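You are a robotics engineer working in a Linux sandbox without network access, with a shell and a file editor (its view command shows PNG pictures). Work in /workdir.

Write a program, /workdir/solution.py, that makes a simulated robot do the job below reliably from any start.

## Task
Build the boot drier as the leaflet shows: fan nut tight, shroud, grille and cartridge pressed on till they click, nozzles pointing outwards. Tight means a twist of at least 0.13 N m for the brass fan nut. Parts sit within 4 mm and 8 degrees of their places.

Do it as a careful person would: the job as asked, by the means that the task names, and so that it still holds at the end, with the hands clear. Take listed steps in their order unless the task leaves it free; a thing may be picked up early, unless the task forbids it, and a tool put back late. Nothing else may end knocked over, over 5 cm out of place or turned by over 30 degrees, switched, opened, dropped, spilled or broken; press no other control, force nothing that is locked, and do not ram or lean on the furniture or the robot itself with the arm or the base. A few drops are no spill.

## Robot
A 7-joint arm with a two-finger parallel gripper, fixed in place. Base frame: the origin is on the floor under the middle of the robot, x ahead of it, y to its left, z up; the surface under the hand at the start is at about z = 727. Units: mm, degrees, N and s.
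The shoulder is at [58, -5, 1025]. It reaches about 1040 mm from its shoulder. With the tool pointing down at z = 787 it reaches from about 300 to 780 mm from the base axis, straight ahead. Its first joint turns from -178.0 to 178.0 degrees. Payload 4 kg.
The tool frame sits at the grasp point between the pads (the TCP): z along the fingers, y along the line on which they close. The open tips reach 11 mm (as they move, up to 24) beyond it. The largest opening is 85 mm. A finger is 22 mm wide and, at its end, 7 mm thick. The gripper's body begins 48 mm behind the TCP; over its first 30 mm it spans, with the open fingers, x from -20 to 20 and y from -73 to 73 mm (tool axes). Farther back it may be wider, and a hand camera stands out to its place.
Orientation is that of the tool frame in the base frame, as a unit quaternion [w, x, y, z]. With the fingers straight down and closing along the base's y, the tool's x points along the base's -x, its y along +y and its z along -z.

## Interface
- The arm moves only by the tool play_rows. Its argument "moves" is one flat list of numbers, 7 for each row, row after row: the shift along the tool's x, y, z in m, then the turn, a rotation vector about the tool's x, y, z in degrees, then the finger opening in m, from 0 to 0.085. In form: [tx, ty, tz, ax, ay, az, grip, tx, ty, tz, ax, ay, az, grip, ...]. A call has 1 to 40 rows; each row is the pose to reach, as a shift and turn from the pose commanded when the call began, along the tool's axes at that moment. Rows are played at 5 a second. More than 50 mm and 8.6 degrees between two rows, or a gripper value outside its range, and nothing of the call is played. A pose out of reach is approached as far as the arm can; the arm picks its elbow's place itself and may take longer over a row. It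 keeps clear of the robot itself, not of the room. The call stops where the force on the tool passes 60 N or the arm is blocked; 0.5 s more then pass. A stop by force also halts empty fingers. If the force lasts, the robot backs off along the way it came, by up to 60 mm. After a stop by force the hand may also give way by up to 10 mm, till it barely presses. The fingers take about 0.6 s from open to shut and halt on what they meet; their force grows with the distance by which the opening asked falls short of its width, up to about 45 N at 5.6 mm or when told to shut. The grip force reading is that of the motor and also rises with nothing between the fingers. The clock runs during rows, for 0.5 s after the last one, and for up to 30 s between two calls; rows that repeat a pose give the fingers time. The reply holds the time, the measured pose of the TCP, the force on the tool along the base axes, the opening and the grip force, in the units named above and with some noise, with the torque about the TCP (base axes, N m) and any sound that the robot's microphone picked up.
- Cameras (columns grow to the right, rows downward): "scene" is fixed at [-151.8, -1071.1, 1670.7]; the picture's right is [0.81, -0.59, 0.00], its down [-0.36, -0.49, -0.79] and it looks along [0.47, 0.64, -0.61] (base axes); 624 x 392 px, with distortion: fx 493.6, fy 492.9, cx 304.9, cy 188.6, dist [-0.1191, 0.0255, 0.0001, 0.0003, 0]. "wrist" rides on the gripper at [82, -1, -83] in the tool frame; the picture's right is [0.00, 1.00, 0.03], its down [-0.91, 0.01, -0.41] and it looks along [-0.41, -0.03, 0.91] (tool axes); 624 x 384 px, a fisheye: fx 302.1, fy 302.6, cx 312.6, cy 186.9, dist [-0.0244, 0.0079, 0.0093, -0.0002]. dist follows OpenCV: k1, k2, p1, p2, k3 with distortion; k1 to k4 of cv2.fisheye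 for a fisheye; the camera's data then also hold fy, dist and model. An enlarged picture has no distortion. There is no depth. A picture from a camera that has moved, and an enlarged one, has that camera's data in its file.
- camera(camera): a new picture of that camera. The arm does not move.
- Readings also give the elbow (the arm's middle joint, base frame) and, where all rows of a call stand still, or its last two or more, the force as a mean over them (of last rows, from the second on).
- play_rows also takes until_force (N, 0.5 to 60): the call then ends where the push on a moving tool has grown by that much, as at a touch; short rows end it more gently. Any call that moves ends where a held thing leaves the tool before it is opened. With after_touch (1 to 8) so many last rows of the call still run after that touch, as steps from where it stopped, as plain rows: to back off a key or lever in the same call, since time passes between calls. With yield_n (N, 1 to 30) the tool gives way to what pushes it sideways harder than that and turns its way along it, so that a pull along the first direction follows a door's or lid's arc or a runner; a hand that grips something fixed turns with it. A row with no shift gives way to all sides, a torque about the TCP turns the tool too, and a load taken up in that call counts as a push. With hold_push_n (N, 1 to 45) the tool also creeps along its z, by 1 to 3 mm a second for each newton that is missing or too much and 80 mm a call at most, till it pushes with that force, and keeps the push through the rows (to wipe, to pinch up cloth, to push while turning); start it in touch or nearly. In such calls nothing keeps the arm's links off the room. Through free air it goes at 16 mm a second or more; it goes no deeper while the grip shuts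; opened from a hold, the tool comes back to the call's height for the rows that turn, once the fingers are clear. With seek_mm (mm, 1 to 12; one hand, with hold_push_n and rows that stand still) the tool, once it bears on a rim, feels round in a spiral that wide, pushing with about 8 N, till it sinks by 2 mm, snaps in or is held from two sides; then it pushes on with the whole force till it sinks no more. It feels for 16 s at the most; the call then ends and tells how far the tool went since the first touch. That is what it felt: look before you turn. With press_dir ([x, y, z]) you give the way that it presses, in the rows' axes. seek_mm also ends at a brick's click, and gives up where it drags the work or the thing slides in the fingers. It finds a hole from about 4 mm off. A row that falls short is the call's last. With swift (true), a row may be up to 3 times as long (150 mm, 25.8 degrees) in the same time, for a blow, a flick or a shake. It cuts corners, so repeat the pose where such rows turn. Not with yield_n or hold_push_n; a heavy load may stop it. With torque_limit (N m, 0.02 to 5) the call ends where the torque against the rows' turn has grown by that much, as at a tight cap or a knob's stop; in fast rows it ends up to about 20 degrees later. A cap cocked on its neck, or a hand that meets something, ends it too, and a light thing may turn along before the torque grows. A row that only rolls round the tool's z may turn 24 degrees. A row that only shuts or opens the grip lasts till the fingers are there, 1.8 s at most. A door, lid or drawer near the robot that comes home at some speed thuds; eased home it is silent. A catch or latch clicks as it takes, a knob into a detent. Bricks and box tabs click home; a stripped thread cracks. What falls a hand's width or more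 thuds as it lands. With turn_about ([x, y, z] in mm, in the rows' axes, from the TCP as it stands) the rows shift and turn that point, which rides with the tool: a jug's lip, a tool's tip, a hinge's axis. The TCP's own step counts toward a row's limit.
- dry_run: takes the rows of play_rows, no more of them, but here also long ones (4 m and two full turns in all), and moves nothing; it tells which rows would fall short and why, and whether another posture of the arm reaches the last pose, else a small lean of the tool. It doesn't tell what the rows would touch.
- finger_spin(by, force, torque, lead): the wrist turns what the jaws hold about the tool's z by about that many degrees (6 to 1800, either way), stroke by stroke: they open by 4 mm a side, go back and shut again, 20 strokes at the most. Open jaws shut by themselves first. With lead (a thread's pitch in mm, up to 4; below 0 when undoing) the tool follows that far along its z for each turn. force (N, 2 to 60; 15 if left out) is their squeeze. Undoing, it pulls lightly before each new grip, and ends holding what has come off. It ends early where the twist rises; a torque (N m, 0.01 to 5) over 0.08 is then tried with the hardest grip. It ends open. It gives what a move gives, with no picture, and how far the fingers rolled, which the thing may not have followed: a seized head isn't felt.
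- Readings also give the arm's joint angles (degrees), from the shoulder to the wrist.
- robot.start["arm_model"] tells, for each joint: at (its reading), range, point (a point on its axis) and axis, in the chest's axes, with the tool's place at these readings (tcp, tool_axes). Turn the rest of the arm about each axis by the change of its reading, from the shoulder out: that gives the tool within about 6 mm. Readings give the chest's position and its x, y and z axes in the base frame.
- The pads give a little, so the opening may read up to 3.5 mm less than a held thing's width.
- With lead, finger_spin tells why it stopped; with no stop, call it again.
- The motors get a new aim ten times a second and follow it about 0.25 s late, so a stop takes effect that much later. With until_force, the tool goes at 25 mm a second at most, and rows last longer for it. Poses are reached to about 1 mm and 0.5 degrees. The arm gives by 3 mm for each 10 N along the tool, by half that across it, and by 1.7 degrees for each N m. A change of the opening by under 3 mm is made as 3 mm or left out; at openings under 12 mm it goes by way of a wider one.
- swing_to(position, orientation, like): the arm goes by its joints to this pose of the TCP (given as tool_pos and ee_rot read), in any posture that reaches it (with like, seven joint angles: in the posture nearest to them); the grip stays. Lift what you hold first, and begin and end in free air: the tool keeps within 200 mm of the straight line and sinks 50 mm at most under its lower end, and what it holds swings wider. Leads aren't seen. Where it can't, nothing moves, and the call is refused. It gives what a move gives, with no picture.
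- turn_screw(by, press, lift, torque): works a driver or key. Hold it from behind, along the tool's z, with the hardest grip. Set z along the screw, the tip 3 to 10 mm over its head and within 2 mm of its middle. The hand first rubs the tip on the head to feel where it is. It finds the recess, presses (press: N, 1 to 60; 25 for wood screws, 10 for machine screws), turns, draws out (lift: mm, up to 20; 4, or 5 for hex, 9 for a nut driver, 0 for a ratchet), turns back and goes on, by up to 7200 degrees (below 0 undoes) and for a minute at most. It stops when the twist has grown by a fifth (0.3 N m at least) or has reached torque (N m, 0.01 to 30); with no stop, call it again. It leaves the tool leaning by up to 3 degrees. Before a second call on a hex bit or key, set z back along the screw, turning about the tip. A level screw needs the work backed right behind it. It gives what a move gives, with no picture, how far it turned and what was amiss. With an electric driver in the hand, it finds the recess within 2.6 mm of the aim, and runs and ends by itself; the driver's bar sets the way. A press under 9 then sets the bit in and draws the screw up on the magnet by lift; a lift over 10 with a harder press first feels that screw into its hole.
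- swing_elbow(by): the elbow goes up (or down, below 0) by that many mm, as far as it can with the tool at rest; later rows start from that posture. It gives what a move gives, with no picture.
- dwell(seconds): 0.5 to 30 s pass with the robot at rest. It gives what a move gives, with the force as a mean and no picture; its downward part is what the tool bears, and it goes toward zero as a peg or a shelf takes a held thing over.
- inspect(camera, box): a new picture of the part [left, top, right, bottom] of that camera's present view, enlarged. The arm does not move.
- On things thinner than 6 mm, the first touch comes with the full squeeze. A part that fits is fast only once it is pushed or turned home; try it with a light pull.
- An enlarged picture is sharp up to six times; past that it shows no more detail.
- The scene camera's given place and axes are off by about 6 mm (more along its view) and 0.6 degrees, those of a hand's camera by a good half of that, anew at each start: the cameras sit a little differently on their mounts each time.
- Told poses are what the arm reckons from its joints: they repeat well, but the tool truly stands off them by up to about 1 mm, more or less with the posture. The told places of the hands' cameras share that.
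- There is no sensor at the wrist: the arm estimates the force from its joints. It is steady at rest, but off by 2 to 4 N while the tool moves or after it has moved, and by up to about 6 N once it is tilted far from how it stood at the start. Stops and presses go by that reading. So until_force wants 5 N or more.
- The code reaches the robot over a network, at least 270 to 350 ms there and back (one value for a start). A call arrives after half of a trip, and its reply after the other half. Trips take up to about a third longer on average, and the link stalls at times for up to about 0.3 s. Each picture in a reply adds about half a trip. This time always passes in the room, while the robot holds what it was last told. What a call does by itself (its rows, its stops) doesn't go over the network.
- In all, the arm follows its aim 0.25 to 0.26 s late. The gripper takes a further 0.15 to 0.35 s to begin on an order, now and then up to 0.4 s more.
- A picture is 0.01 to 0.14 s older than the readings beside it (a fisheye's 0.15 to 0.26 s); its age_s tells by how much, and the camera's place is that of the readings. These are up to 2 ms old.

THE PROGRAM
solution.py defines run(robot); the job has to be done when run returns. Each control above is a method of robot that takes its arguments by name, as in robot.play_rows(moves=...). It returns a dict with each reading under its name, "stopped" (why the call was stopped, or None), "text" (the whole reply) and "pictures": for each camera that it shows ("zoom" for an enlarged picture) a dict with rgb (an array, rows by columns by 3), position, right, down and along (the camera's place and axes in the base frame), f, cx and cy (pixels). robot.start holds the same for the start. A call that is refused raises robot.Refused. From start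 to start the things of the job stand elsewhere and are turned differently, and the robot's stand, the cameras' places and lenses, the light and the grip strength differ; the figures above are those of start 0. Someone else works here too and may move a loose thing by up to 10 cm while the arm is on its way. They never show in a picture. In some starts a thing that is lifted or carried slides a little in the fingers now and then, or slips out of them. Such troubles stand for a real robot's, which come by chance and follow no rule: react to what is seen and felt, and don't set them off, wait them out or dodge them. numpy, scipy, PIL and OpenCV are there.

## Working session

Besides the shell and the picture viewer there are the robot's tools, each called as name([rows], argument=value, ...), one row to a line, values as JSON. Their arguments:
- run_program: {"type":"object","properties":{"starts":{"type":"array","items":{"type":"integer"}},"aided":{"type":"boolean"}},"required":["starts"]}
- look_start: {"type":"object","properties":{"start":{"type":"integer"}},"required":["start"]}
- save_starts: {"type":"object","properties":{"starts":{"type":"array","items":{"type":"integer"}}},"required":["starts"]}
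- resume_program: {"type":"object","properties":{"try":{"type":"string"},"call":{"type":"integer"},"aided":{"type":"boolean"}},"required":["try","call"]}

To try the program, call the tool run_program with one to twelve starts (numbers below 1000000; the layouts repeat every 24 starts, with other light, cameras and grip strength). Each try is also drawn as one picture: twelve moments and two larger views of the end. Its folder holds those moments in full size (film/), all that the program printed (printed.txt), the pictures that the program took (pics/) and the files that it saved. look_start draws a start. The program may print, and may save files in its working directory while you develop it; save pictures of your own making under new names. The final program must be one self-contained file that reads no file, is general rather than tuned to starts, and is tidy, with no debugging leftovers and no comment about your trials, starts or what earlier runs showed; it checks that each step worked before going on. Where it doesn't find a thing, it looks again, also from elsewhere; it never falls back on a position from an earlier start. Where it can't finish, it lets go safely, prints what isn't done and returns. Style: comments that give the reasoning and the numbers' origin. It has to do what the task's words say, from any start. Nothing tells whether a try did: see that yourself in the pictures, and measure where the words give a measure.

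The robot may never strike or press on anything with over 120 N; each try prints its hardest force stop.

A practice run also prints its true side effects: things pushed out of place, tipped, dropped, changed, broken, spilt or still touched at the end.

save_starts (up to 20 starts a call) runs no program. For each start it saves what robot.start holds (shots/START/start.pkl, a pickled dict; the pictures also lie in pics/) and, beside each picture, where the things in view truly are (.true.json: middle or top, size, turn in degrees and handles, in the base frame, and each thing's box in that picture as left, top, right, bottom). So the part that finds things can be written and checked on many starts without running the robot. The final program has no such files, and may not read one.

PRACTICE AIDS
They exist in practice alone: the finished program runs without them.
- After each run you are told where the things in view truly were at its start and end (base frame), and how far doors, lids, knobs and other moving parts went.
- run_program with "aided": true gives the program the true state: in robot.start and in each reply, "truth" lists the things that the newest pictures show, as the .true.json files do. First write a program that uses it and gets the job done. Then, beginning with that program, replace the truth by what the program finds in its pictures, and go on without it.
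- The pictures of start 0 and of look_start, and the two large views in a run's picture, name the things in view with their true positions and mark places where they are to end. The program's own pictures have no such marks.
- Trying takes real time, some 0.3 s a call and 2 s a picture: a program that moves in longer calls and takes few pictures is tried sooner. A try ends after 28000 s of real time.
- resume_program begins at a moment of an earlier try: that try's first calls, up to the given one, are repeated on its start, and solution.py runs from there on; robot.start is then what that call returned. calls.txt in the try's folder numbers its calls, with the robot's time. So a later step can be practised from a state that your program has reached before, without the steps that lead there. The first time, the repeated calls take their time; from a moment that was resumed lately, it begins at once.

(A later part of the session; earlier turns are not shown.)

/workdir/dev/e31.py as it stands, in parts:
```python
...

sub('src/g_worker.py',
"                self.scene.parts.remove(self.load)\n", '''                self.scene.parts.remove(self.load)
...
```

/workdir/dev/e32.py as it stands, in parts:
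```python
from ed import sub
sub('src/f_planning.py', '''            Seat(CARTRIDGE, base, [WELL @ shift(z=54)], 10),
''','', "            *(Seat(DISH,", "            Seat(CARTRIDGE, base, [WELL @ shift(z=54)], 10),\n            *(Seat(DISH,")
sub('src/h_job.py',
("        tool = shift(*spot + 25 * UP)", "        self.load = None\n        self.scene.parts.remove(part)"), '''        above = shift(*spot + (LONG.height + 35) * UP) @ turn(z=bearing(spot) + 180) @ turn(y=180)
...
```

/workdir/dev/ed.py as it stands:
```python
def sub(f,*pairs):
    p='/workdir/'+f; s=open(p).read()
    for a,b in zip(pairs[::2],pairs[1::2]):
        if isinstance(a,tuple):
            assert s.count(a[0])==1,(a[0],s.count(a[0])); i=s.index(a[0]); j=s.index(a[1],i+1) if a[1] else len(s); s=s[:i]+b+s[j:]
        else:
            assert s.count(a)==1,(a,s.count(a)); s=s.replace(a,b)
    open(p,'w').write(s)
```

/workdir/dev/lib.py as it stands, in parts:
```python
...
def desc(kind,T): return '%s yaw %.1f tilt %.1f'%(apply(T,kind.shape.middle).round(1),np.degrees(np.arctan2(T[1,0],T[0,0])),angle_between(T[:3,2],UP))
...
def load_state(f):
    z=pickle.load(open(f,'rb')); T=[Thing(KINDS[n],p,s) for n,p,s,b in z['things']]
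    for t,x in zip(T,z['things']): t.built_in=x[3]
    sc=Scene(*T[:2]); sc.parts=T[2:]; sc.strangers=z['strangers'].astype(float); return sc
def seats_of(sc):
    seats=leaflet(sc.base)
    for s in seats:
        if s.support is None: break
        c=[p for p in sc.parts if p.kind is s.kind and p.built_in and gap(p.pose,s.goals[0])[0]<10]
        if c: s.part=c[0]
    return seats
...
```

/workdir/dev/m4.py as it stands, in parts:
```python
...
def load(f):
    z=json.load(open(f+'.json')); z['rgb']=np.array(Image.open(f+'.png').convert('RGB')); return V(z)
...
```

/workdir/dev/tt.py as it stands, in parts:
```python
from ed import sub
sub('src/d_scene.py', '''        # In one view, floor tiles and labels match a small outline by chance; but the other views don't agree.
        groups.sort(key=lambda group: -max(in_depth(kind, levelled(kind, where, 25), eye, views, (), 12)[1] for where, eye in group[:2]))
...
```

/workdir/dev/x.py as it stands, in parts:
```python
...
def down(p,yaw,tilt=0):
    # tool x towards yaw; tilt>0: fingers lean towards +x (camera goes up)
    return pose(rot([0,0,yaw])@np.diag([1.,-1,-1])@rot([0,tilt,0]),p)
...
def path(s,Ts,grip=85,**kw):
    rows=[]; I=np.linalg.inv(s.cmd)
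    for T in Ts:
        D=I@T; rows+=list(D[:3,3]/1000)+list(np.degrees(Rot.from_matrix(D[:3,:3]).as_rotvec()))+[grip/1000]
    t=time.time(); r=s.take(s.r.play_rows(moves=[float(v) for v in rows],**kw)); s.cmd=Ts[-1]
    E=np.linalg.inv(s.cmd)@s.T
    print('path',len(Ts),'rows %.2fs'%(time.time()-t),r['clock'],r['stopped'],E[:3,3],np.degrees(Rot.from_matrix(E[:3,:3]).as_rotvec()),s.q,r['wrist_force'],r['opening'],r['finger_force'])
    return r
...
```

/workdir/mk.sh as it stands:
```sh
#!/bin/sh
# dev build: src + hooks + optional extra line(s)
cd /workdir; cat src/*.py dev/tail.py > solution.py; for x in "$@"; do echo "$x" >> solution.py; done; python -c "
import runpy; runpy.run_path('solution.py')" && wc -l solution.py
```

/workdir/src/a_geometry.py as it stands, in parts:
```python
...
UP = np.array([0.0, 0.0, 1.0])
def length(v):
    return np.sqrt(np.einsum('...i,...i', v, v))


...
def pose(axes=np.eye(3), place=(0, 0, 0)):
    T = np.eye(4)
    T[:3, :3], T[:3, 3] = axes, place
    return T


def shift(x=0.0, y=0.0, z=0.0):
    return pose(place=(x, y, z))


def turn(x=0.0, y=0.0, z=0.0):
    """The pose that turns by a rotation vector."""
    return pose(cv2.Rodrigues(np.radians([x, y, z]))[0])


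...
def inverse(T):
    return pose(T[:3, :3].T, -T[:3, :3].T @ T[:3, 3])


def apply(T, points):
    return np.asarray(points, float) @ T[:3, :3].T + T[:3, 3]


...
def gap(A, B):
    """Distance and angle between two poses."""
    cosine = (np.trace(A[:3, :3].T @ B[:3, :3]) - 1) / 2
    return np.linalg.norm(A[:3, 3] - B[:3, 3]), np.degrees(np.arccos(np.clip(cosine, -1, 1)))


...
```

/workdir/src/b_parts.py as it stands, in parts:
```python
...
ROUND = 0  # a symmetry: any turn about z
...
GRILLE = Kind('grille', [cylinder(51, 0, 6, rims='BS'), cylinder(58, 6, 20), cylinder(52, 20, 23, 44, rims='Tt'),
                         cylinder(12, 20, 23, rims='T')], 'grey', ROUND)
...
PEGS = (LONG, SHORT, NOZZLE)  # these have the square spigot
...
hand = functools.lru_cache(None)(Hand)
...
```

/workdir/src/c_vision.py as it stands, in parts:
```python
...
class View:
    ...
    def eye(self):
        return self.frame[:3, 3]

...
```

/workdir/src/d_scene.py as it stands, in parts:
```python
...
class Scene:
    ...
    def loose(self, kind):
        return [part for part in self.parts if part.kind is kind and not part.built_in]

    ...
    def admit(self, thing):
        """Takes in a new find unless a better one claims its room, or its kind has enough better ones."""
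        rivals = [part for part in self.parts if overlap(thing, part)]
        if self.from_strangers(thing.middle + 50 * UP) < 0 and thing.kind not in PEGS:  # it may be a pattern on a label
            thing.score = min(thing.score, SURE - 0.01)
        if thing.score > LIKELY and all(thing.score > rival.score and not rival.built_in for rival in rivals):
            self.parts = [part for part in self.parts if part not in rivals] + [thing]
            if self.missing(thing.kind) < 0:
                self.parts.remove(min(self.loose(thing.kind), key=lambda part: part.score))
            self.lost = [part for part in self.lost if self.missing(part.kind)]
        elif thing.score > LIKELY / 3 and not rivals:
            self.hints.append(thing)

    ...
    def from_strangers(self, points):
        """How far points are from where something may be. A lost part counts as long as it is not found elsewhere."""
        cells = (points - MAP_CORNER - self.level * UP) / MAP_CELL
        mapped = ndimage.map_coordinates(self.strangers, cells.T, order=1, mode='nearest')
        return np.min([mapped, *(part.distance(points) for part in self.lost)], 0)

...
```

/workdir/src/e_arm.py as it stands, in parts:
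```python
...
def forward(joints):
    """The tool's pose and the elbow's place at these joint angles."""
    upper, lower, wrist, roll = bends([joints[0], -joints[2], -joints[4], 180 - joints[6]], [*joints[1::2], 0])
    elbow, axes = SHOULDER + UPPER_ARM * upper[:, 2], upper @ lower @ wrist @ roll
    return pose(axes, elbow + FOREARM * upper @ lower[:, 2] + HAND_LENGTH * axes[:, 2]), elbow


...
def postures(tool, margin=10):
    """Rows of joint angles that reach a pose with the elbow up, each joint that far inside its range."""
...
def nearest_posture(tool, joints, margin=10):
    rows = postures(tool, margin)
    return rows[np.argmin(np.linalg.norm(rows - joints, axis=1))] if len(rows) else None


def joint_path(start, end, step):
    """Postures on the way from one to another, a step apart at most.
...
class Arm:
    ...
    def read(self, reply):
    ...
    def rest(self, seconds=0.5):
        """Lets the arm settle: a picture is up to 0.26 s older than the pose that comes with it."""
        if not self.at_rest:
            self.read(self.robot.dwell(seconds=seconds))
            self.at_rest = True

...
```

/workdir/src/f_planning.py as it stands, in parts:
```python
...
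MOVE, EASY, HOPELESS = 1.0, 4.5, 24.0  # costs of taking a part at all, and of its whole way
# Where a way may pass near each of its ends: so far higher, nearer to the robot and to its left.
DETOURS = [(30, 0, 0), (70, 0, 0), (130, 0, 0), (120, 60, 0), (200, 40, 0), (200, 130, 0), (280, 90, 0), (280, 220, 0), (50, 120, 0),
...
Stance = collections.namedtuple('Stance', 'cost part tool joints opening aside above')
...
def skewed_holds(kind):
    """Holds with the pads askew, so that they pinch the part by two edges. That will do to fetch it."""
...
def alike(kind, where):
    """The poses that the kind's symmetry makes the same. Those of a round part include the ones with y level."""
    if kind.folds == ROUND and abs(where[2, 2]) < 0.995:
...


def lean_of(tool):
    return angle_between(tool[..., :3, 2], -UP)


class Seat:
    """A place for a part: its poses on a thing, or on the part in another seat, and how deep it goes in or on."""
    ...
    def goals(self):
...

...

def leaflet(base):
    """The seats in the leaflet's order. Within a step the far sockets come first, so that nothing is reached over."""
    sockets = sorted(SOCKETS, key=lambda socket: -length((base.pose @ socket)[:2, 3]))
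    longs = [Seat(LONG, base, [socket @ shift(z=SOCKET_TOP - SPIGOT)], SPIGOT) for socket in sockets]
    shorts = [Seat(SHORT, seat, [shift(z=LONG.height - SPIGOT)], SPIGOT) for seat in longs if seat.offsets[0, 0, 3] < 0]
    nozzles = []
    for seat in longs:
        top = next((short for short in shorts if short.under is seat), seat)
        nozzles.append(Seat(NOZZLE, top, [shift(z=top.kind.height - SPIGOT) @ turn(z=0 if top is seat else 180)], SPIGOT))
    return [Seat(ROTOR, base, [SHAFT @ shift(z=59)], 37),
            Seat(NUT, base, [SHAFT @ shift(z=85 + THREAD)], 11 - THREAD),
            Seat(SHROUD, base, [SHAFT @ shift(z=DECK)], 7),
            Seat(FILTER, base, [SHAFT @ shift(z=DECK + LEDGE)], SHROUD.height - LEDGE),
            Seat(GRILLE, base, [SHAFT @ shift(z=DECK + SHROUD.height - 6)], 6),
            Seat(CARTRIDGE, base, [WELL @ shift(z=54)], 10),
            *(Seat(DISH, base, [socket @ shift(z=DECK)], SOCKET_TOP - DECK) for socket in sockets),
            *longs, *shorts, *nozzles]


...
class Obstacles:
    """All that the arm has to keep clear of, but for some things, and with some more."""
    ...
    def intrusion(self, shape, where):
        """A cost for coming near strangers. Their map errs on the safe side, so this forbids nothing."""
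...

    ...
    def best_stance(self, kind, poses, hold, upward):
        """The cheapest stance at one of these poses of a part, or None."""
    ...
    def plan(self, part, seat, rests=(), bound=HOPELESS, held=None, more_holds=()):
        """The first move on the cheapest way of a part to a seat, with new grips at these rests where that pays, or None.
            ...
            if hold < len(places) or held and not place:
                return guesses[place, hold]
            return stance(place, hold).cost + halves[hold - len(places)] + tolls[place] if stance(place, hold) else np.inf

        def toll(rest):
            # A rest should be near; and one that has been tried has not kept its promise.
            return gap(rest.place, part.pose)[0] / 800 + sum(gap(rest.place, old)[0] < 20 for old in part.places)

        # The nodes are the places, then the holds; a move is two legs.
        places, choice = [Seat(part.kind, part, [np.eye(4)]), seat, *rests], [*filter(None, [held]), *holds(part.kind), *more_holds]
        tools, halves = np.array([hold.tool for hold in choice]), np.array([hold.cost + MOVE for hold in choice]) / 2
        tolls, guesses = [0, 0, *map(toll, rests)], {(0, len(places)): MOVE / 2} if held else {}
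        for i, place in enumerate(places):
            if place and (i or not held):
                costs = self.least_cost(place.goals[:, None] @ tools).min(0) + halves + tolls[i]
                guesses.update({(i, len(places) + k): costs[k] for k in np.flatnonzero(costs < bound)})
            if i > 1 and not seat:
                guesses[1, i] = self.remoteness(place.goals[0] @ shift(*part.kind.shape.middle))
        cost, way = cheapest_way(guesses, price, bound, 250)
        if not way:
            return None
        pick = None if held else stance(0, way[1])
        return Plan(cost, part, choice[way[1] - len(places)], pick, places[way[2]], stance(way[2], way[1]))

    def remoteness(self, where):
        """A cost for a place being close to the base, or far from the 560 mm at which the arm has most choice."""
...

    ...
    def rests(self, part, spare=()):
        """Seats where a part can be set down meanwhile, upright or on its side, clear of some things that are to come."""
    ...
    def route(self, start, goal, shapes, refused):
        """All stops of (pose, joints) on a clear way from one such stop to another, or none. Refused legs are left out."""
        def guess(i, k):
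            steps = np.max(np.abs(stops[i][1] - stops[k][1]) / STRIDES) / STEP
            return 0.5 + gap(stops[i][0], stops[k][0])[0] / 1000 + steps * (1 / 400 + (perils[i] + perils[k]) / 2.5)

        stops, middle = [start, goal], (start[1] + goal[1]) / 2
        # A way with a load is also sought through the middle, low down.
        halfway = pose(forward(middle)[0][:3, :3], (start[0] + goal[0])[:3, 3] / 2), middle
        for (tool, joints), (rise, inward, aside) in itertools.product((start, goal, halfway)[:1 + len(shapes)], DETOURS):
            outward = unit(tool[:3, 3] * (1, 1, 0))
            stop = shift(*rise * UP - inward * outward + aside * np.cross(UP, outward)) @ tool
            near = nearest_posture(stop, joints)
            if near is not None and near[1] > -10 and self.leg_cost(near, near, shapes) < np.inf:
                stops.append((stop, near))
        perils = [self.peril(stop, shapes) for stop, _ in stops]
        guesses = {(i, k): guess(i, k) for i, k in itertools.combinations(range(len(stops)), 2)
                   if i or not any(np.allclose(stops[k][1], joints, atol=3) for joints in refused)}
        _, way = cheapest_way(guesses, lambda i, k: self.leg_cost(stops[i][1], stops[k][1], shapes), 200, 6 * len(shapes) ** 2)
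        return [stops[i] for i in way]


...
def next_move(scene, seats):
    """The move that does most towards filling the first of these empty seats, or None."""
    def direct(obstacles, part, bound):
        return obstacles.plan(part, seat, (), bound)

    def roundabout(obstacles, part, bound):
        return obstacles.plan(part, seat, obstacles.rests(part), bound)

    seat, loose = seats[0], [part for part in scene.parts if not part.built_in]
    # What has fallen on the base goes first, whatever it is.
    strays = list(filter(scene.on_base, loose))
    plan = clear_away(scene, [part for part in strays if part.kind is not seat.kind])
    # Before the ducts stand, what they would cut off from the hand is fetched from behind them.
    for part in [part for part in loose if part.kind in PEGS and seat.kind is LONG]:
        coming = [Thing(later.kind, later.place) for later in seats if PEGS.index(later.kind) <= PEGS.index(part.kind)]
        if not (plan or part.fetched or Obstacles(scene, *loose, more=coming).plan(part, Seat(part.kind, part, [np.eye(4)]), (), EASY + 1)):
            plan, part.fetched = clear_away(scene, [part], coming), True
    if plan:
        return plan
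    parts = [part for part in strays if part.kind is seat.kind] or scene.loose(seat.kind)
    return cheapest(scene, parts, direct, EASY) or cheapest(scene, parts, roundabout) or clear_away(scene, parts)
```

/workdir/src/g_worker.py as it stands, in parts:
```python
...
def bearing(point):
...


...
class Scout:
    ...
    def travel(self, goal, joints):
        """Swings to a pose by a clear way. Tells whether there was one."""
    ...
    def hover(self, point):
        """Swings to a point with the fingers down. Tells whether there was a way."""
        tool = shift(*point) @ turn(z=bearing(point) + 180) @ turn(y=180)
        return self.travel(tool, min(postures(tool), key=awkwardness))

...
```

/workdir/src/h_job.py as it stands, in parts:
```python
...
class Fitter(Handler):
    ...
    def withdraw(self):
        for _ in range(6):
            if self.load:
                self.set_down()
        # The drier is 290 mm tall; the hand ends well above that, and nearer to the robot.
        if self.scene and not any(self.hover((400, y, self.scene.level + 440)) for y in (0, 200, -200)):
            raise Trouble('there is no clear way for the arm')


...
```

```bash
cd /workdir && python - <<'E'
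import sys; sys.path.insert(0,'dev')
from ed import sub
sub('src/d_scene.py',"        if self.from_strangers(thing.middle + 50 * UP) < 0 and thing.kind not in PEGS:  # it may be a pattern on a label\n","        if self.from_strangers(thing.middle + (thing.kind.shape.radius + 35) * UP) < 0:  # it may be a pattern on a taller thing\n")
E
cat > dev/routes.py <<'E'
import sys
import lib
from lib import *
src=sys.argv[1]
if src!='src':
    for f in sorted(glob.glob('/workdir/%s/*.py'%src)): exec(compile(open(f).read(),f,'exec'),lib.__dict__)
    lib.KINDS={k.name:k for k in (lib.MAT,lib.BASE,*lib.PARTS)}
from lib import *
P=sum((pickle.load(open('/tmp/plans%d.pkl'%i,'rb')) for i in (0,1)),[]); out=[]
for f,i,cost,tool,width,pick,place,sup in P[::int(sys.argv[3]) if len(sys.argv)>3 else 1]:
    sc=load_state(f); part=sc.parts[i]; pick=Stance(*pick); place=Stance(*place); ob=Obstacles(sc,part)
    shapes=[(hand(round(width)).shape,np.eye(4)),(part.kind.shape,inverse(tool))]
    a,b=[(s.above,nearest_posture(s.above,s.joints)) for s in (pick,place)]
    t=time.time(); st=ob.route(a,b,shapes,[]); t=time.time()-t
    if src!='src': st=[a]+st
    if len(st)<2: print('NOWAY',f); out.append((f,part.kind.name,1,1,0,0,0,t,0,0)); continue
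    Q=[a[1]]+[q for u,v in itertools.pairwise(st) for q in joint_path(u[1],v[1],2)]; T=[forward(q)[0] for q in Q]
    C=np.array([apply(inverse(sc.mat.pose)@x@shapes[1][1],part.kind.shape.corners) for x in T]); m=C.mean(1); h=C[:,:,2].min(1)
    mg=np.minimum(592-abs(m[:,0]),255+m[:,1]); pl=np.exp(np.minimum(-mg/np.maximum(.7*h,30),0)); ds=np.r_[0,length(np.diff(m,axis=0))]+1e-3
    room=min(ob.room(s,x@o) for x in T for s,o in shapes); intr=max(ob.intrusion(s,x@o) for x in T for s,o in shapes)
    out.append((f,part.kind.name,pl@ds/ds.sum(),pl.max(),h.max(),ds.sum(),room,t,intr,len(st)))
pickle.dump(out,open(sys.argv[2],'wb'))
A=np.array([o[2:] for o in out]); print('peril maxperil hmax len room time intr stops'); print(A.mean(0).round(3).tolist()); print(np.percentile(A,[1,5,50,90,95,99],axis=0))
E
export OMP_NUM_THREADS=1; (timeout 570 python dev/routes.py src /tmp/r1.pkl > /tmp/s1.txt 2>&1 & timeout 570 python dev/routes.py old/src028 /tmp/r0.pkl > /tmp/s2.txt 2>&1; wait); cat /tmp/s2.txt /tmp/s1.txt
```

```text
peril maxperil hmax len room time intr stops
[0.077, 0.185, 187.217, 462.756, 18.472, 0.891, 0.181, 2.86]
[[   0.      0.     84.76   70.84    3.29    0.11    0.      2.  ]
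 [   0.01    0.01  104.85  152.05    7.28    0.14    0.      2.  ]
 [   0.05    0.12  174.89  408.71   18.55    0.48    0.      3.  ]
 [   0.17    0.42  307.14  778.28   25.      1.57    0.07    3.  ]
 [   0.24    0.62  323.89  902.39   25.      2.2     0.54    3.  ]
 [   0.38    1.    386.84 1328.86   25.      7.21    4.24    4.  ]]
```

```bash
cd /workdir && export OMP_NUM_THREADS=1; timeout 570 python dev/routes.py src /tmp/r1.pkl 3; cat > dev/cmp.py <<'E'
import pickle,numpy as np
np.set_printoptions(precision=2,suppress=True,linewidth=170)
A={o[0]:o for o in pickle.load(open('/tmp/r0.pkl','rb'))}; B=pickle.load(open('/tmp/r1.pkl','rb'))
a=np.array([A[o[0]][2:] for o in B]); b=np.array([o[2:] for o in B]); print(a.mean(0).round(3).tolist(),b.mean(0).round(3).tolist(),sep='\n')
for k in sorted({o[1] for o in B}):
    m=[o[1]==k for o in B]; print(k,sum(m),a[m,0].mean().round(3),b[m,0].mean().round(3),'room',a[m,4].mean().round(1),b[m,4].mean().round(1))
for i in list(np.argsort(-a[:,0])[:10])+list(np.argsort(b[:,4])[:5]): print(B[i][0][18:],B[i][1],a[i],b[i])
E
python dev/cmp.py
```

```text
peril maxperil hmax len room time intr stops
[0.046, 0.108, 165.368, 423.425, 19.737, 0.757, 0.028, 3.099]
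[[  0.     0.    72.3   51.79   4.29   0.12   0.     2.  ]
 [  0.01   0.01 104.39 146.75  10.76   0.15   0.     2.  ]
 [  0.04   0.08 151.41 382.12  20.74   0.56   0.     3.  ]
 [  0.09   0.21 238.45 659.91  25.     1.55   0.     4.  ]
 [  0.11   0.25 256.5  737.98  25.     1.76   0.02   4.  ]
 [  0.17   0.66 297.06 858.57  25.     2.82   0.71   5.  ]]
[0.076, 0.19, 193.405, 471.358, 17.776, 0.732, 0.036, 2.82]
[0.046, 0.108, 165.368, 423.425, 19.737, 0.757, 0.028, 3.099]
cartridge 9 0.123 0.039 room 15.6 23.2
drip dish 31 0.105 0.057 room 17.3 18.7
fan nut 16 0.035 0.041 room 22.4 22.3
fan rotor 8 0.031 0.027 room 15.7 16.8
filter 6 0.039 0.036 room 16.3 21.0
grille 11 0.051 0.035 room 17.4 17.4
long duct 24 0.038 0.024 room 16.5 19.3
nozzle 43 0.117 0.066 room 18.3 19.8
short duct 19 0.05 0.045 room 17.8 20.6
shroud 5 0.037 0.027 room 17.4 17.7
start150/state1040.pkl drip dish [   0.38    1.    284.53 1237.07   15.99    2.61    0.25    3.  ] [  0.11   0.28 193.85 805.75  25.     1.43   0.     4.  ]
start137/state856.pkl nozzle [  0.31   0.62 334.65 792.09  21.09   1.22   0.     3.  ] [  0.17   0.3  204.63 636.95   8.26   1.76   0.     4.  ]
start147/state868.pkl nozzle [  0.3    0.63 335.26 860.77  25.     1.22   0.     3.  ] [  0.15   0.28 251.38 663.71   9.71   1.63   0.     4.  ]
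start131/state834.pkl nozzle [  0.29   0.8  254.23 836.62  16.46   3.16   0.     3.  ] [  0.03   0.08 120.11 554.82  25.     1.59   0.     4.  ]
start142/state685.pkl nozzle [  0.26   0.59 335.21 882.51  25.     1.07   0.     3.  ] [  0.11   0.23 249.38 633.18  18.22   1.36   0.     3.  ]
start149/state440.pkl drip dish [  0.25   1.   107.1  400.52  25.     0.38   0.     3.  ] [  0.18   1.   107.1  372.23  25.     0.35   0.     3.  ]
start131/state515.pkl cartridge [   0.25    0.68  255.01 1258.49    7.41    2.83    0.      3.  ] [  0.06   0.14 147.28 722.6   25.     4.66   0.     4.  ]
start147/state460.pkl drip dish [  0.24   0.56 387.94 874.06  24.47   1.47   0.     3.  ] [  0.07   0.21 206.72 736.81  22.66   0.88   0.     4.  ]
start129/state741.pkl nozzle [   0.22    0.55  314.51 1211.22    5.61    4.87    0.      4.  ] [  0.08   0.17 134.31 563.92  25.     1.97   0.     4.  ]
start157/state1736.pkl nozzle [  0.22   1.   257.08 982.65  10.08   0.69   0.     3.  ] [   0.09    0.19  257.08 1005.42   15.88    0.96    0.      3.  ]
start124/state372.pkl grille [  0.16   0.35 334.36 639.64   3.65   0.56   0.     3.  ] [  0.16   0.35 334.36 639.64   3.65   0.65   0.     3.  ]
start137/state527.pkl drip dish [  0.1    0.36 107.82 637.91   4.24   0.61   0.     3.  ] [  0.06   0.15 107.82 720.86   4.24   1.39   0.     4.  ]
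start148/state301.pkl grille [  0.05   0.07 171.45 407.64   4.31   0.3    0.     3.  ] [  0.05   0.07 171.45 407.64   4.31   0.48   0.     3.  ]
start137/state856.pkl nozzle [  0.31   0.62 334.65 792.09  21.09   1.22   0.     3.  ] [  0.17   0.3  204.63 636.95   8.26   1.76   0.     4.  ]
start137/state748.pkl nozzle [  0.12   0.21 256.71 510.84   9.2    0.29   0.     3.  ] [  0.12   0.21 256.71 510.84   9.2    0.87   0.     3.  ]
```

```bash
cd /workdir && export OMP_NUM_THREADS=1; sed -i "s|^    if src!='src': st=\[a\]+st|    if t>6: print(f,part.kind.name,round(cost,1),'%.0fs'%t,flush=True)\n&|; s|P\[::int(sys.argv\[3\]) if len(sys.argv)>3 else 1\]|eval('P[%s]'%sys.argv[3])|" dev/routes.py; (timeout 560 python dev/routes.py src /tmp/r2.pkl 1::3 > /tmp/s1.txt 2>&1 & timeout 560 python dev/routes.py src /tmp/r3.pkl 2::3 > /tmp/s2.txt 2>&1; wait); cat /tmp/s1.txt /tmp/s2.txt
```

```text
/workdir/runs/027_start131/state1081.pkl nozzle 7.2 6s
/workdir/runs/028_start141/state2006.pkl grille 5.5 6s
/workdir/runs/028_start150/state384.pkl fan nut 13.5 7s
peril maxperil hmax len room time intr stops
[0.045, 0.098, 159.478, 420.176, 19.666, 1.02, 0.169, 3.088]
[[  0.     0.    74.73  48.58   7.4    0.15   0.     2.  ]
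 [  0.     0.01  84.77 171.66  10.58   0.19   0.     2.  ]
 [  0.03   0.06 148.76 403.26  20.13   0.77   0.     3.  ]
 [  0.08   0.17 250.25 673.95  25.     1.82   0.     4.  ]
 [  0.13   0.24 257.57 727.52  25.     2.45   0.22   4.  ]
 [  0.23   0.84 297.45 828.53  25.     6.15   3.96   5.  ]]
/workdir/runs/027_start129/state712.pkl nozzle 3.6 13s
/workdir/runs/028_start150/state266.pkl fan nut 19.2 31s
/workdir/runs/028_start150/state621.pkl fan nut 21.8 14s
peril maxperil hmax len room time intr stops
[0.047, 0.097, 166.808, 420.891, 19.634, 1.285, 0.219, 3.094]
[[   0.      0.     84.45   71.03    8.36    0.17    0.      2.  ]
 [   0.01    0.01  107.06  191.09   11.42    0.2     0.      2.  ]
 [   0.03    0.07  151.26  371.04   19.6     0.79    0.      3.  ]
 [   0.09    0.18  256.74  633.46   25.      2.17    0.02    4.  ]
 [   0.14    0.25  259.97  757.57   25.      2.66    0.47    4.  ]
 [   0.23    0.62  380.   1021.65   25.     13.16    5.52    5.  ]]
```

```bash
cd /workdir && cat > dev/tt.py <<'E'
from ed import sub
sub('src/f_planning.py',
("            # A rest should be near;","        # The nodes are"), '''            # A rest should be near, and no place to roll from; and one that has been tried has not kept its promise.
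            rolls = part.kind.folds == ROUND and abs(rest.place[2, 2]) < 0.5
            return gap(rest.place, part.pose)[0] / 800 + 1.5 * rolls + sum(gap(rest.place, old)[0] < 20 for old in part.places)

''',
"        # A way with a load is also sought through the middle, low down.\n", "",
"(start, goal, halfway)[:1 + len(shapes)]", "(start, goal, halfway)",
"200, 6 * len(shapes) ** 2)", "200, 10 * len(shapes))",
"# Where a way may pass near each of its ends:", "# Where a way may pass near its ends and its middle:")
E
python dev/tt.py && ./mk.sh && rm -rf old/src029 && cp -r src old/src029 && cat > dev/tt.py <<'E'
from lib import *
for f in ('028_start141/state492','028_start140/state838','028_start157/state744'):
    sc=load_state('runs/%s.pkl'%f); seats=[s for s in seats_of(sc) if not s.part]
    for p in sc.parts: p.fetched=True
    for k in range(3 if '157' in f else 1):
        p=next_move(sc,seats); print(f,p.part.kind.name,round(p.cost,1),p.hold.width,desc(p.part.kind,p.part.pose),'->',desc(p.part.kind,p.place.part),lean_of(p.place.tool)); p.part.places.append(p.place.part)
for y in (0,200,-200):
  for z in (690,740,800):
    point=(400,y,z+440); tool = shift(*point) @ turn(z=bearing(point) + 180) @ turn(y=180); print(min(postures(tool), key=awkwardness))
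E
OMP_NUM_THREADS=1 python dev/tt.py
```

```text
2371 solution.py
028_start141/state492 grille 11.0 58.12311395783041 [ 753.3 -344.7  755.5] yaw 173.1 tilt 21.8 -> [484.3 117.6 776.6] yaw 33.0 tilt 89.9 56.812176734874704
028_start140/state838 nozzle 6.3 32 [ 622.6 -504.1  765.1] yaw -89.9 tilt 89.1 -> [ 610.7 -334.8  797.3] yaw 89.2 tilt 0.0 59.957236937739246
028_start157/state744 nozzle 7.2 34 [ 612.  -381.4  792.6] yaw 2.1 tilt 3.7 -> [ 609.9 -382.   792.8] yaw 1.6 tilt 0.1 0.08925278487449378
028_start157/state744 nozzle 7.7 34 [ 612.  -381.4  792.6] yaw 2.1 tilt 3.7 -> [ 534.9 -384.2  792.9] yaw 1.6 tilt 0.1 0.08925278487449378
028_start157/state744 nozzle 7.1 32 [ 573.4 -444.5  760.9] yaw -152.0 tilt 90.2 -> [ 488.5 -227.9  760.9] yaw -178.4 tilt 89.9 0.08925278487449378
[-0.    3.49  0.   87.48 -0.   89.03 -0.  ]
[-0.    3.93 -0.   77.86 -0.   98.21 -0.  ]Traceback (most recent call last):
  File "/workdir/dev/tt.py", line 9, in <module>
    point=(400,y,z+440); tool = shift(*point) @ turn(z=bearing(point) + 180) @ turn(y=180); print(min(postures(tool), key=awkwardness))
                                                                                                  ~~~^^^^^^^^^^^^^^^^^^^^^^^^^^^^^^^^^
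ValueError: min() iterable argument is empty
```

```bash
cd /workdir && cat > dev/tt.py <<'E'
from ed import sub
sub('src/g_worker.py', "        return self.travel(tool, min(postures(tool), key=awkwardness))", "        return any(self.travel(tool, joints) for joints in sorted(postures(tool), key=awkwardness)[:2])")
sub('src/h_job.py', "any(self.hover((400, y, self.scene.level + 440)) for y in (0, 200, -200))", "any(self.hover((430, y, self.scene.level + z)) for z in (440, 390) for y in (0, 200, -200))")
from lib import *
sc=load_state('runs/028_start141/state492.pkl'); seats=[s for s in seats_of(sc) if not s.part]
g=sc.loose(GRILLE)[0]; ob=Obstacles(sc,g); R=ob.rests(g); print(len(skewed_holds(GRILLE)),g.pose[:3,2],[desc(GRILLE,r.place) for r in R if r.place[2,2]>.9])
for h in skewed_holds(GRILLE):
    s=ob.best_stance(GRILLE,alike(GRILLE,g.pose),h,UP)
    if s:
        print(round(h.cost,1),round(h.width,1),h.tool[2,:3],round(s.cost,1),[round(getattr(ob.best_stance(GRILLE,r.goals,h,UP),'cost',-1),1) for r in R if r.place[2,2]>.9], ob.room(hand(round(h.width)).tips,R[0].place@h.tool))
E
OMP_NUM_THREADS=1 python dev/tt.py
```

```text
624 [0.37 0.01 0.93] ['[427.3  54.7 759.1] yaw -87.2 tilt 0.1', '[ 436.  -125.1  758.9] yaw -87.2 tilt 0.1', '[484.3 117.6 759.1] yaw -87.2 tilt 0.1']
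5.4 58.7 [-0.61  0.32 -0.72] 2.3 [-1, -1, -1] -4.981225305928774
5.8 58.3 [-0.61  0.32 -0.72] 1.8 [-1, -1, -1] -5.2045312935811125
3.5 59.6 [-0.5   0.18 -0.85] 2.9 [-1, -1, -1] -3.049143900626291
5.4 58.1 [-0.5   0.35 -0.79] 0.4 [-1, -1, -1] -4.8696430024558595
3.9 59.0 [-0.5   0.18 -0.85] 2.2 [-1, -1, -1] -0.6246652741198204
4.2 58.2 [-0.5   0.18 -0.85] 1.6 [np.float64(0.8), np.float64(0.8), np.float64(0.8)] 1.728192595229757
6.1 56.4 [-0.5   0.35 -0.79] 0.4 [-1, -1, -1] -3.992337874503164
4.5 57.6 [-0.5   0.18 -0.85] 1.3 [np.float64(0.8), np.float64(0.8), np.float64(0.8)] 3.4385703963783953
5.4 57.5 [-0.38  0.38 -0.84] 0.4 [-1, -1, -1] -4.888831615481536
5.4 57.5 [ 0.38 -0.38 -0.84] 0.4 [-1, -1, -1] -4.888831615481536
3.5 59.6 [ 0.5  -0.18 -0.85] 2.9 [-1, -1, -1] -3.049143900626291
3.9 59.0 [ 0.5  -0.18 -0.85] 2.2 [-1, -1, -1] -0.6246652741197067
5.4 58.1 [ 0.5  -0.35 -0.79] 0.4 [-1, -1, -1] -4.8696430024558595
4.2 58.2 [ 0.5  -0.18 -0.85] 1.6 [np.float64(0.7), np.float64(0.7), np.float64(0.7)] 1.728192595229757
4.5 57.6 [ 0.5  -0.18 -0.85] 1.3 [np.float64(0.7), np.float64(0.7), np.float64(0.7)] 3.4385703963783953
6.1 56.4 [ 0.5  -0.35 -0.79] 0.4 [-1, -1, -1] -3.992337874503164
5.4 58.7 [ 0.61 -0.32 -0.72] 2.0 [-1, -1, -1] -4.981225305928774
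5.8 58.3 [ 0.61 -0.32 -0.72] 1.5 [-1, -1, -1] -5.204531293580999
```

```bash
cd /workdir && cat > dev/tt.py <<'E'
from ed import sub
sub('src/f_planning.py', "self.remoteness(place.goals[0] @ shift(*part.kind.shape.middle))", "self.remoteness(place.place @ shift(*part.kind.shape.middle)) + tolls[i]")
from lib import *
for f in ('028_start141/state492','027_start133/state928','028_start147/state895'):
    sc=load_state('runs/%s.pkl'%f); seats=[s for s in seats_of(sc) if not s.part]
    for p in sc.parts: p.fetched=True
    t=time.time(); p=next_move(sc,seats); print(f,time.time()-t,p and (p.part.kind.name,round(p.cost,1),p.hold.width,desc(p.part.kind,p.part.pose),'->',desc(p.part.kind,p.place.part),lean_of(p.place.tool)))
E
OMP_NUM_THREADS=1 python dev/tt.py; sed -n '/^#868.*plan/,/^#9[2-5].*pick/p' runs/028_start147/out.txt | cut -c1-150; ./mk.sh && rm -rf old/src029 && cp -r src old/src029
```

```text
028_start141/state492 13.490507125854492 ('grille', np.float64(13.1), np.float64(58.12311395783041), '[ 753.3 -344.7  755.5] yaw 173.1 tilt 21.8', '->', '[484.3 117.6 776.6] yaw 33.0 tilt 89.9', np.float64(56.812176734874704))
027_start133/state928 14.943292617797852 ('long duct', np.float64(2.9), 32, '[742.1 -22.4 855.2] yaw -108.3 tilt 0.9', '->', '[653.3 109.1 801.4] yaw -88.5 tilt 0.1', np.float64(7.437374041000985))
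028_start147/state895 3.552436828613281e-05 None
#868 1894s/2426 plan nozzle 1.79 34 17.64 22.51 56 56 long duct
#874 1914s/2439 079_pick v117 0.78 [ 0.07  0.67 -0.03] 0.19
#884 1944s/2476 held 0.75 [ 0.65 -0.51 -0.14] [0.13 0.5  0.01]
#884 1944s/2476 080_seat v118 0.74 [ 0.25 -0.1  -0.01] [-0.17 -0.32  0.29]
#888 1949s/2483 held 0.74 [ 0.15  0.2  -0.53] [-0.01 -0.1   0.03]
#888 1949s/2483 081_seat v119 0.73 [-0.03  0.04 -0.  ] [-0.04 -0.07  0.04]
#890 1954s/2493 off [-0.3   0.64  0.42] []
#895 1961s/2505 082_done v120 0.8 [ 0.94  0.14 -0.01] [-0.   -0.19 -0.3 ]
#895 1961s/2505 noplan nozzle
#906 1985s/2527 update 3 base 0.85 mat 0.69  MISSING ['nozzle']
#919 2017s/2550 update 3 base 0.85 mat 0.69  MISSING []
#919 2017s/2550 plan nozzle 2.66 34 50.82 15.0 56 56 short duct
#926 2038s/2566 083_pick v127 0.77 [0.28 0.44 0.03] 0.22
2371 solution.py
```

```bash
cd /workdir && sed -i 's/cheapest_way(guesses, price, bound, 250)/cheapest_way(guesses, price, bound, 250 + 2 * len(more_holds))/' src/f_planning.py && sed -i '1,2d' dev/tt.py && OMP_NUM_THREADS=1 python dev/tt.py; ./mk.sh && rm -rf old/src029 && cp -r src old/src029
```

```text
028_start141/state492 13.998194456100464 ('grille', np.float64(13.1), np.float64(58.12311395783041), '[ 753.3 -344.7  755.5] yaw 173.1 tilt 21.8', '->', '[484.3 117.6 776.6] yaw 33.0 tilt 89.9', np.float64(56.812176734874704))
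027_start133/state928 14.09838056564331 ('long duct', np.float64(2.9), 32, '[742.1 -22.4 855.2] yaw -108.3 tilt 0.9', '->', '[653.3 109.1 801.4] yaw -88.5 tilt 0.1', np.float64(7.437374041000985))
028_start147/state895 3.0517578125e-05 None
2371 solution.py
```

```bash
cd /workdir && cat > dev/tt.py <<'E'
from lib import *
sc=load_state('runs/028_start141/state492.pkl')
g=sc.loose(GRILLE)[0]; ob=Obstacles(sc,g); R=ob.rests(g)
print([ob.remoteness(r.place) for r in R if r.place[2,2]>.9])
for rr in ([r for r in R if r.place[2,2]>.9],R):
    p=ob.plan(g,None,rr,more_holds=skewed_holds(GRILLE)); print(p.cost,p.hold.cost,p.pick.cost,p.place.cost,desc(GRILLE,p.place.part),p.seat.place[2,2])
E
OMP_NUM_THREADS=1 python dev/tt.py; sed -n '/    def plan(self/,/    def remoteness/p' src/f_planning.py
```

```text
[np.float64(1.0845418784638943), np.float64(0.9928220757892039), np.float64(0.46075406754335124)]
    def plan(self, part, seat, rests=(), bound=HOPELESS, held=None, more_holds=()):
        """The first move on the cheapest way of a part to a seat, with new grips at these rests where that pays, or None.

        With no seat the way ends at a handy rest. `held` is the hold that the hand has on the part already.
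        """
        def stance(place, hold):
            return self.best_stance(part.kind, places[place].goals, choice[hold - len(places)], places[place].upward if place else UP)

        def price(place, hold):
            if hold < len(places) or held and not place:
                return guesses[place, hold]
            return stance(place, hold).cost + halves[hold - len(places)] + tolls[place] if stance(place, hold) else np.inf

        def toll(rest):
            # A rest should be near, and no place to roll from; and one that has been tried has not kept its promise.
            rolls = part.kind.folds == ROUND and abs(rest.place[2, 2]) < 0.5
            return gap(rest.place, part.pose)[0] / 800 + 1.5 * rolls + sum(gap(rest.place, old)[0] < 20 for old in part.places)

        # The nodes are the places, then the holds; a move is two legs.
        places, choice = [Seat(part.kind, part, [np.eye(4)]), seat, *rests], [*filter(None, [held]), *holds(part.kind), *more_holds]
        tools, halves = np.array([hold.tool for hold in choice]), np.array([hold.cost + MOVE for hold in choice]) / 2
        tolls, guesses = [0, 0, *map(toll, rests)], {(0, len(places)): MOVE / 2} if held else {}
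        for i, place in enumerate(places):
            if place and (i or not held):
                costs = self.least_cost(place.goals[:, None] @ tools).min(0) + halves + tolls[i]
                guesses.update({(i, len(places) + k): costs[k] for k in np.flatnonzero(costs < bound)})
            if i > 1 and not seat:
                guesses[1, i] = self.remoteness(place.place @ shift(*part.kind.shape.middle)) + tolls[i]
        cost, way = cheapest_way(guesses, price, bound, 250 + 2 * len(more_holds))
        if not way:
            return None
        pick = None if held else stance(0, way[1])
        return Plan(cost, part, choice[way[1] - len(places)], pick, places[way[2]], stance(way[2], way[1]))

    def remoteness(self, where):Traceback (most recent call last):
  File "/workdir/dev/tt.py", line 6, in <module>
    p=ob.plan(g,None,rr,more_holds=skewed_holds(GRILLE)); print(p.cost,p.hold.cost,p.pick.cost,p.place.cost,desc(GRILLE,p.place.part),p.seat.place[2,2])
                                                                ^^^^^^
AttributeError: 'NoneType' object has no attribute 'cost'
```

```bash
cd /workdir && python - <<'E'
import sys; sys.path.insert(0,'dev')
from ed import sub
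sub('src/f_planning.py',"250 + 2 * len(more_holds))","250)",
"[Seat(part.kind, part, [np.eye(4)]), seat, *rests]","[own_seat(part), seat, *rests]",
"plan(part, Seat(part.kind, part, [np.eye(4)]), ()","plan(part, own_seat(part), ()",
"def leaflet(base):",'''def own_seat(part):
    """The place where a part is now, as a seat."""
    return Seat(part.kind, part, [inverse(part.pose) @ alike(part.kind, part.pose)[0]])


def leaflet(base):''')
E
OMP_NUM_THREADS=1 python dev/tt.py;  ./mk.sh && rm -rf old/src029 && cp -r src old/src029
```

```text
[np.float64(1.0845418784638943), np.float64(0.9928220757892039), np.float64(0.46075406754335124)]
9.289261582637277 4.5 1.3079652648729299 0.6881175795698513 [484.3 117.6 759.1] yaw -57.2 tilt 0.1 0.9999993466240769
9.289261582637277 4.5 1.3079652648729299 0.6881175795698513 [484.3 117.6 759.1] yaw -57.2 tilt 0.1 0.9999993466240769
2376 solution.py
```

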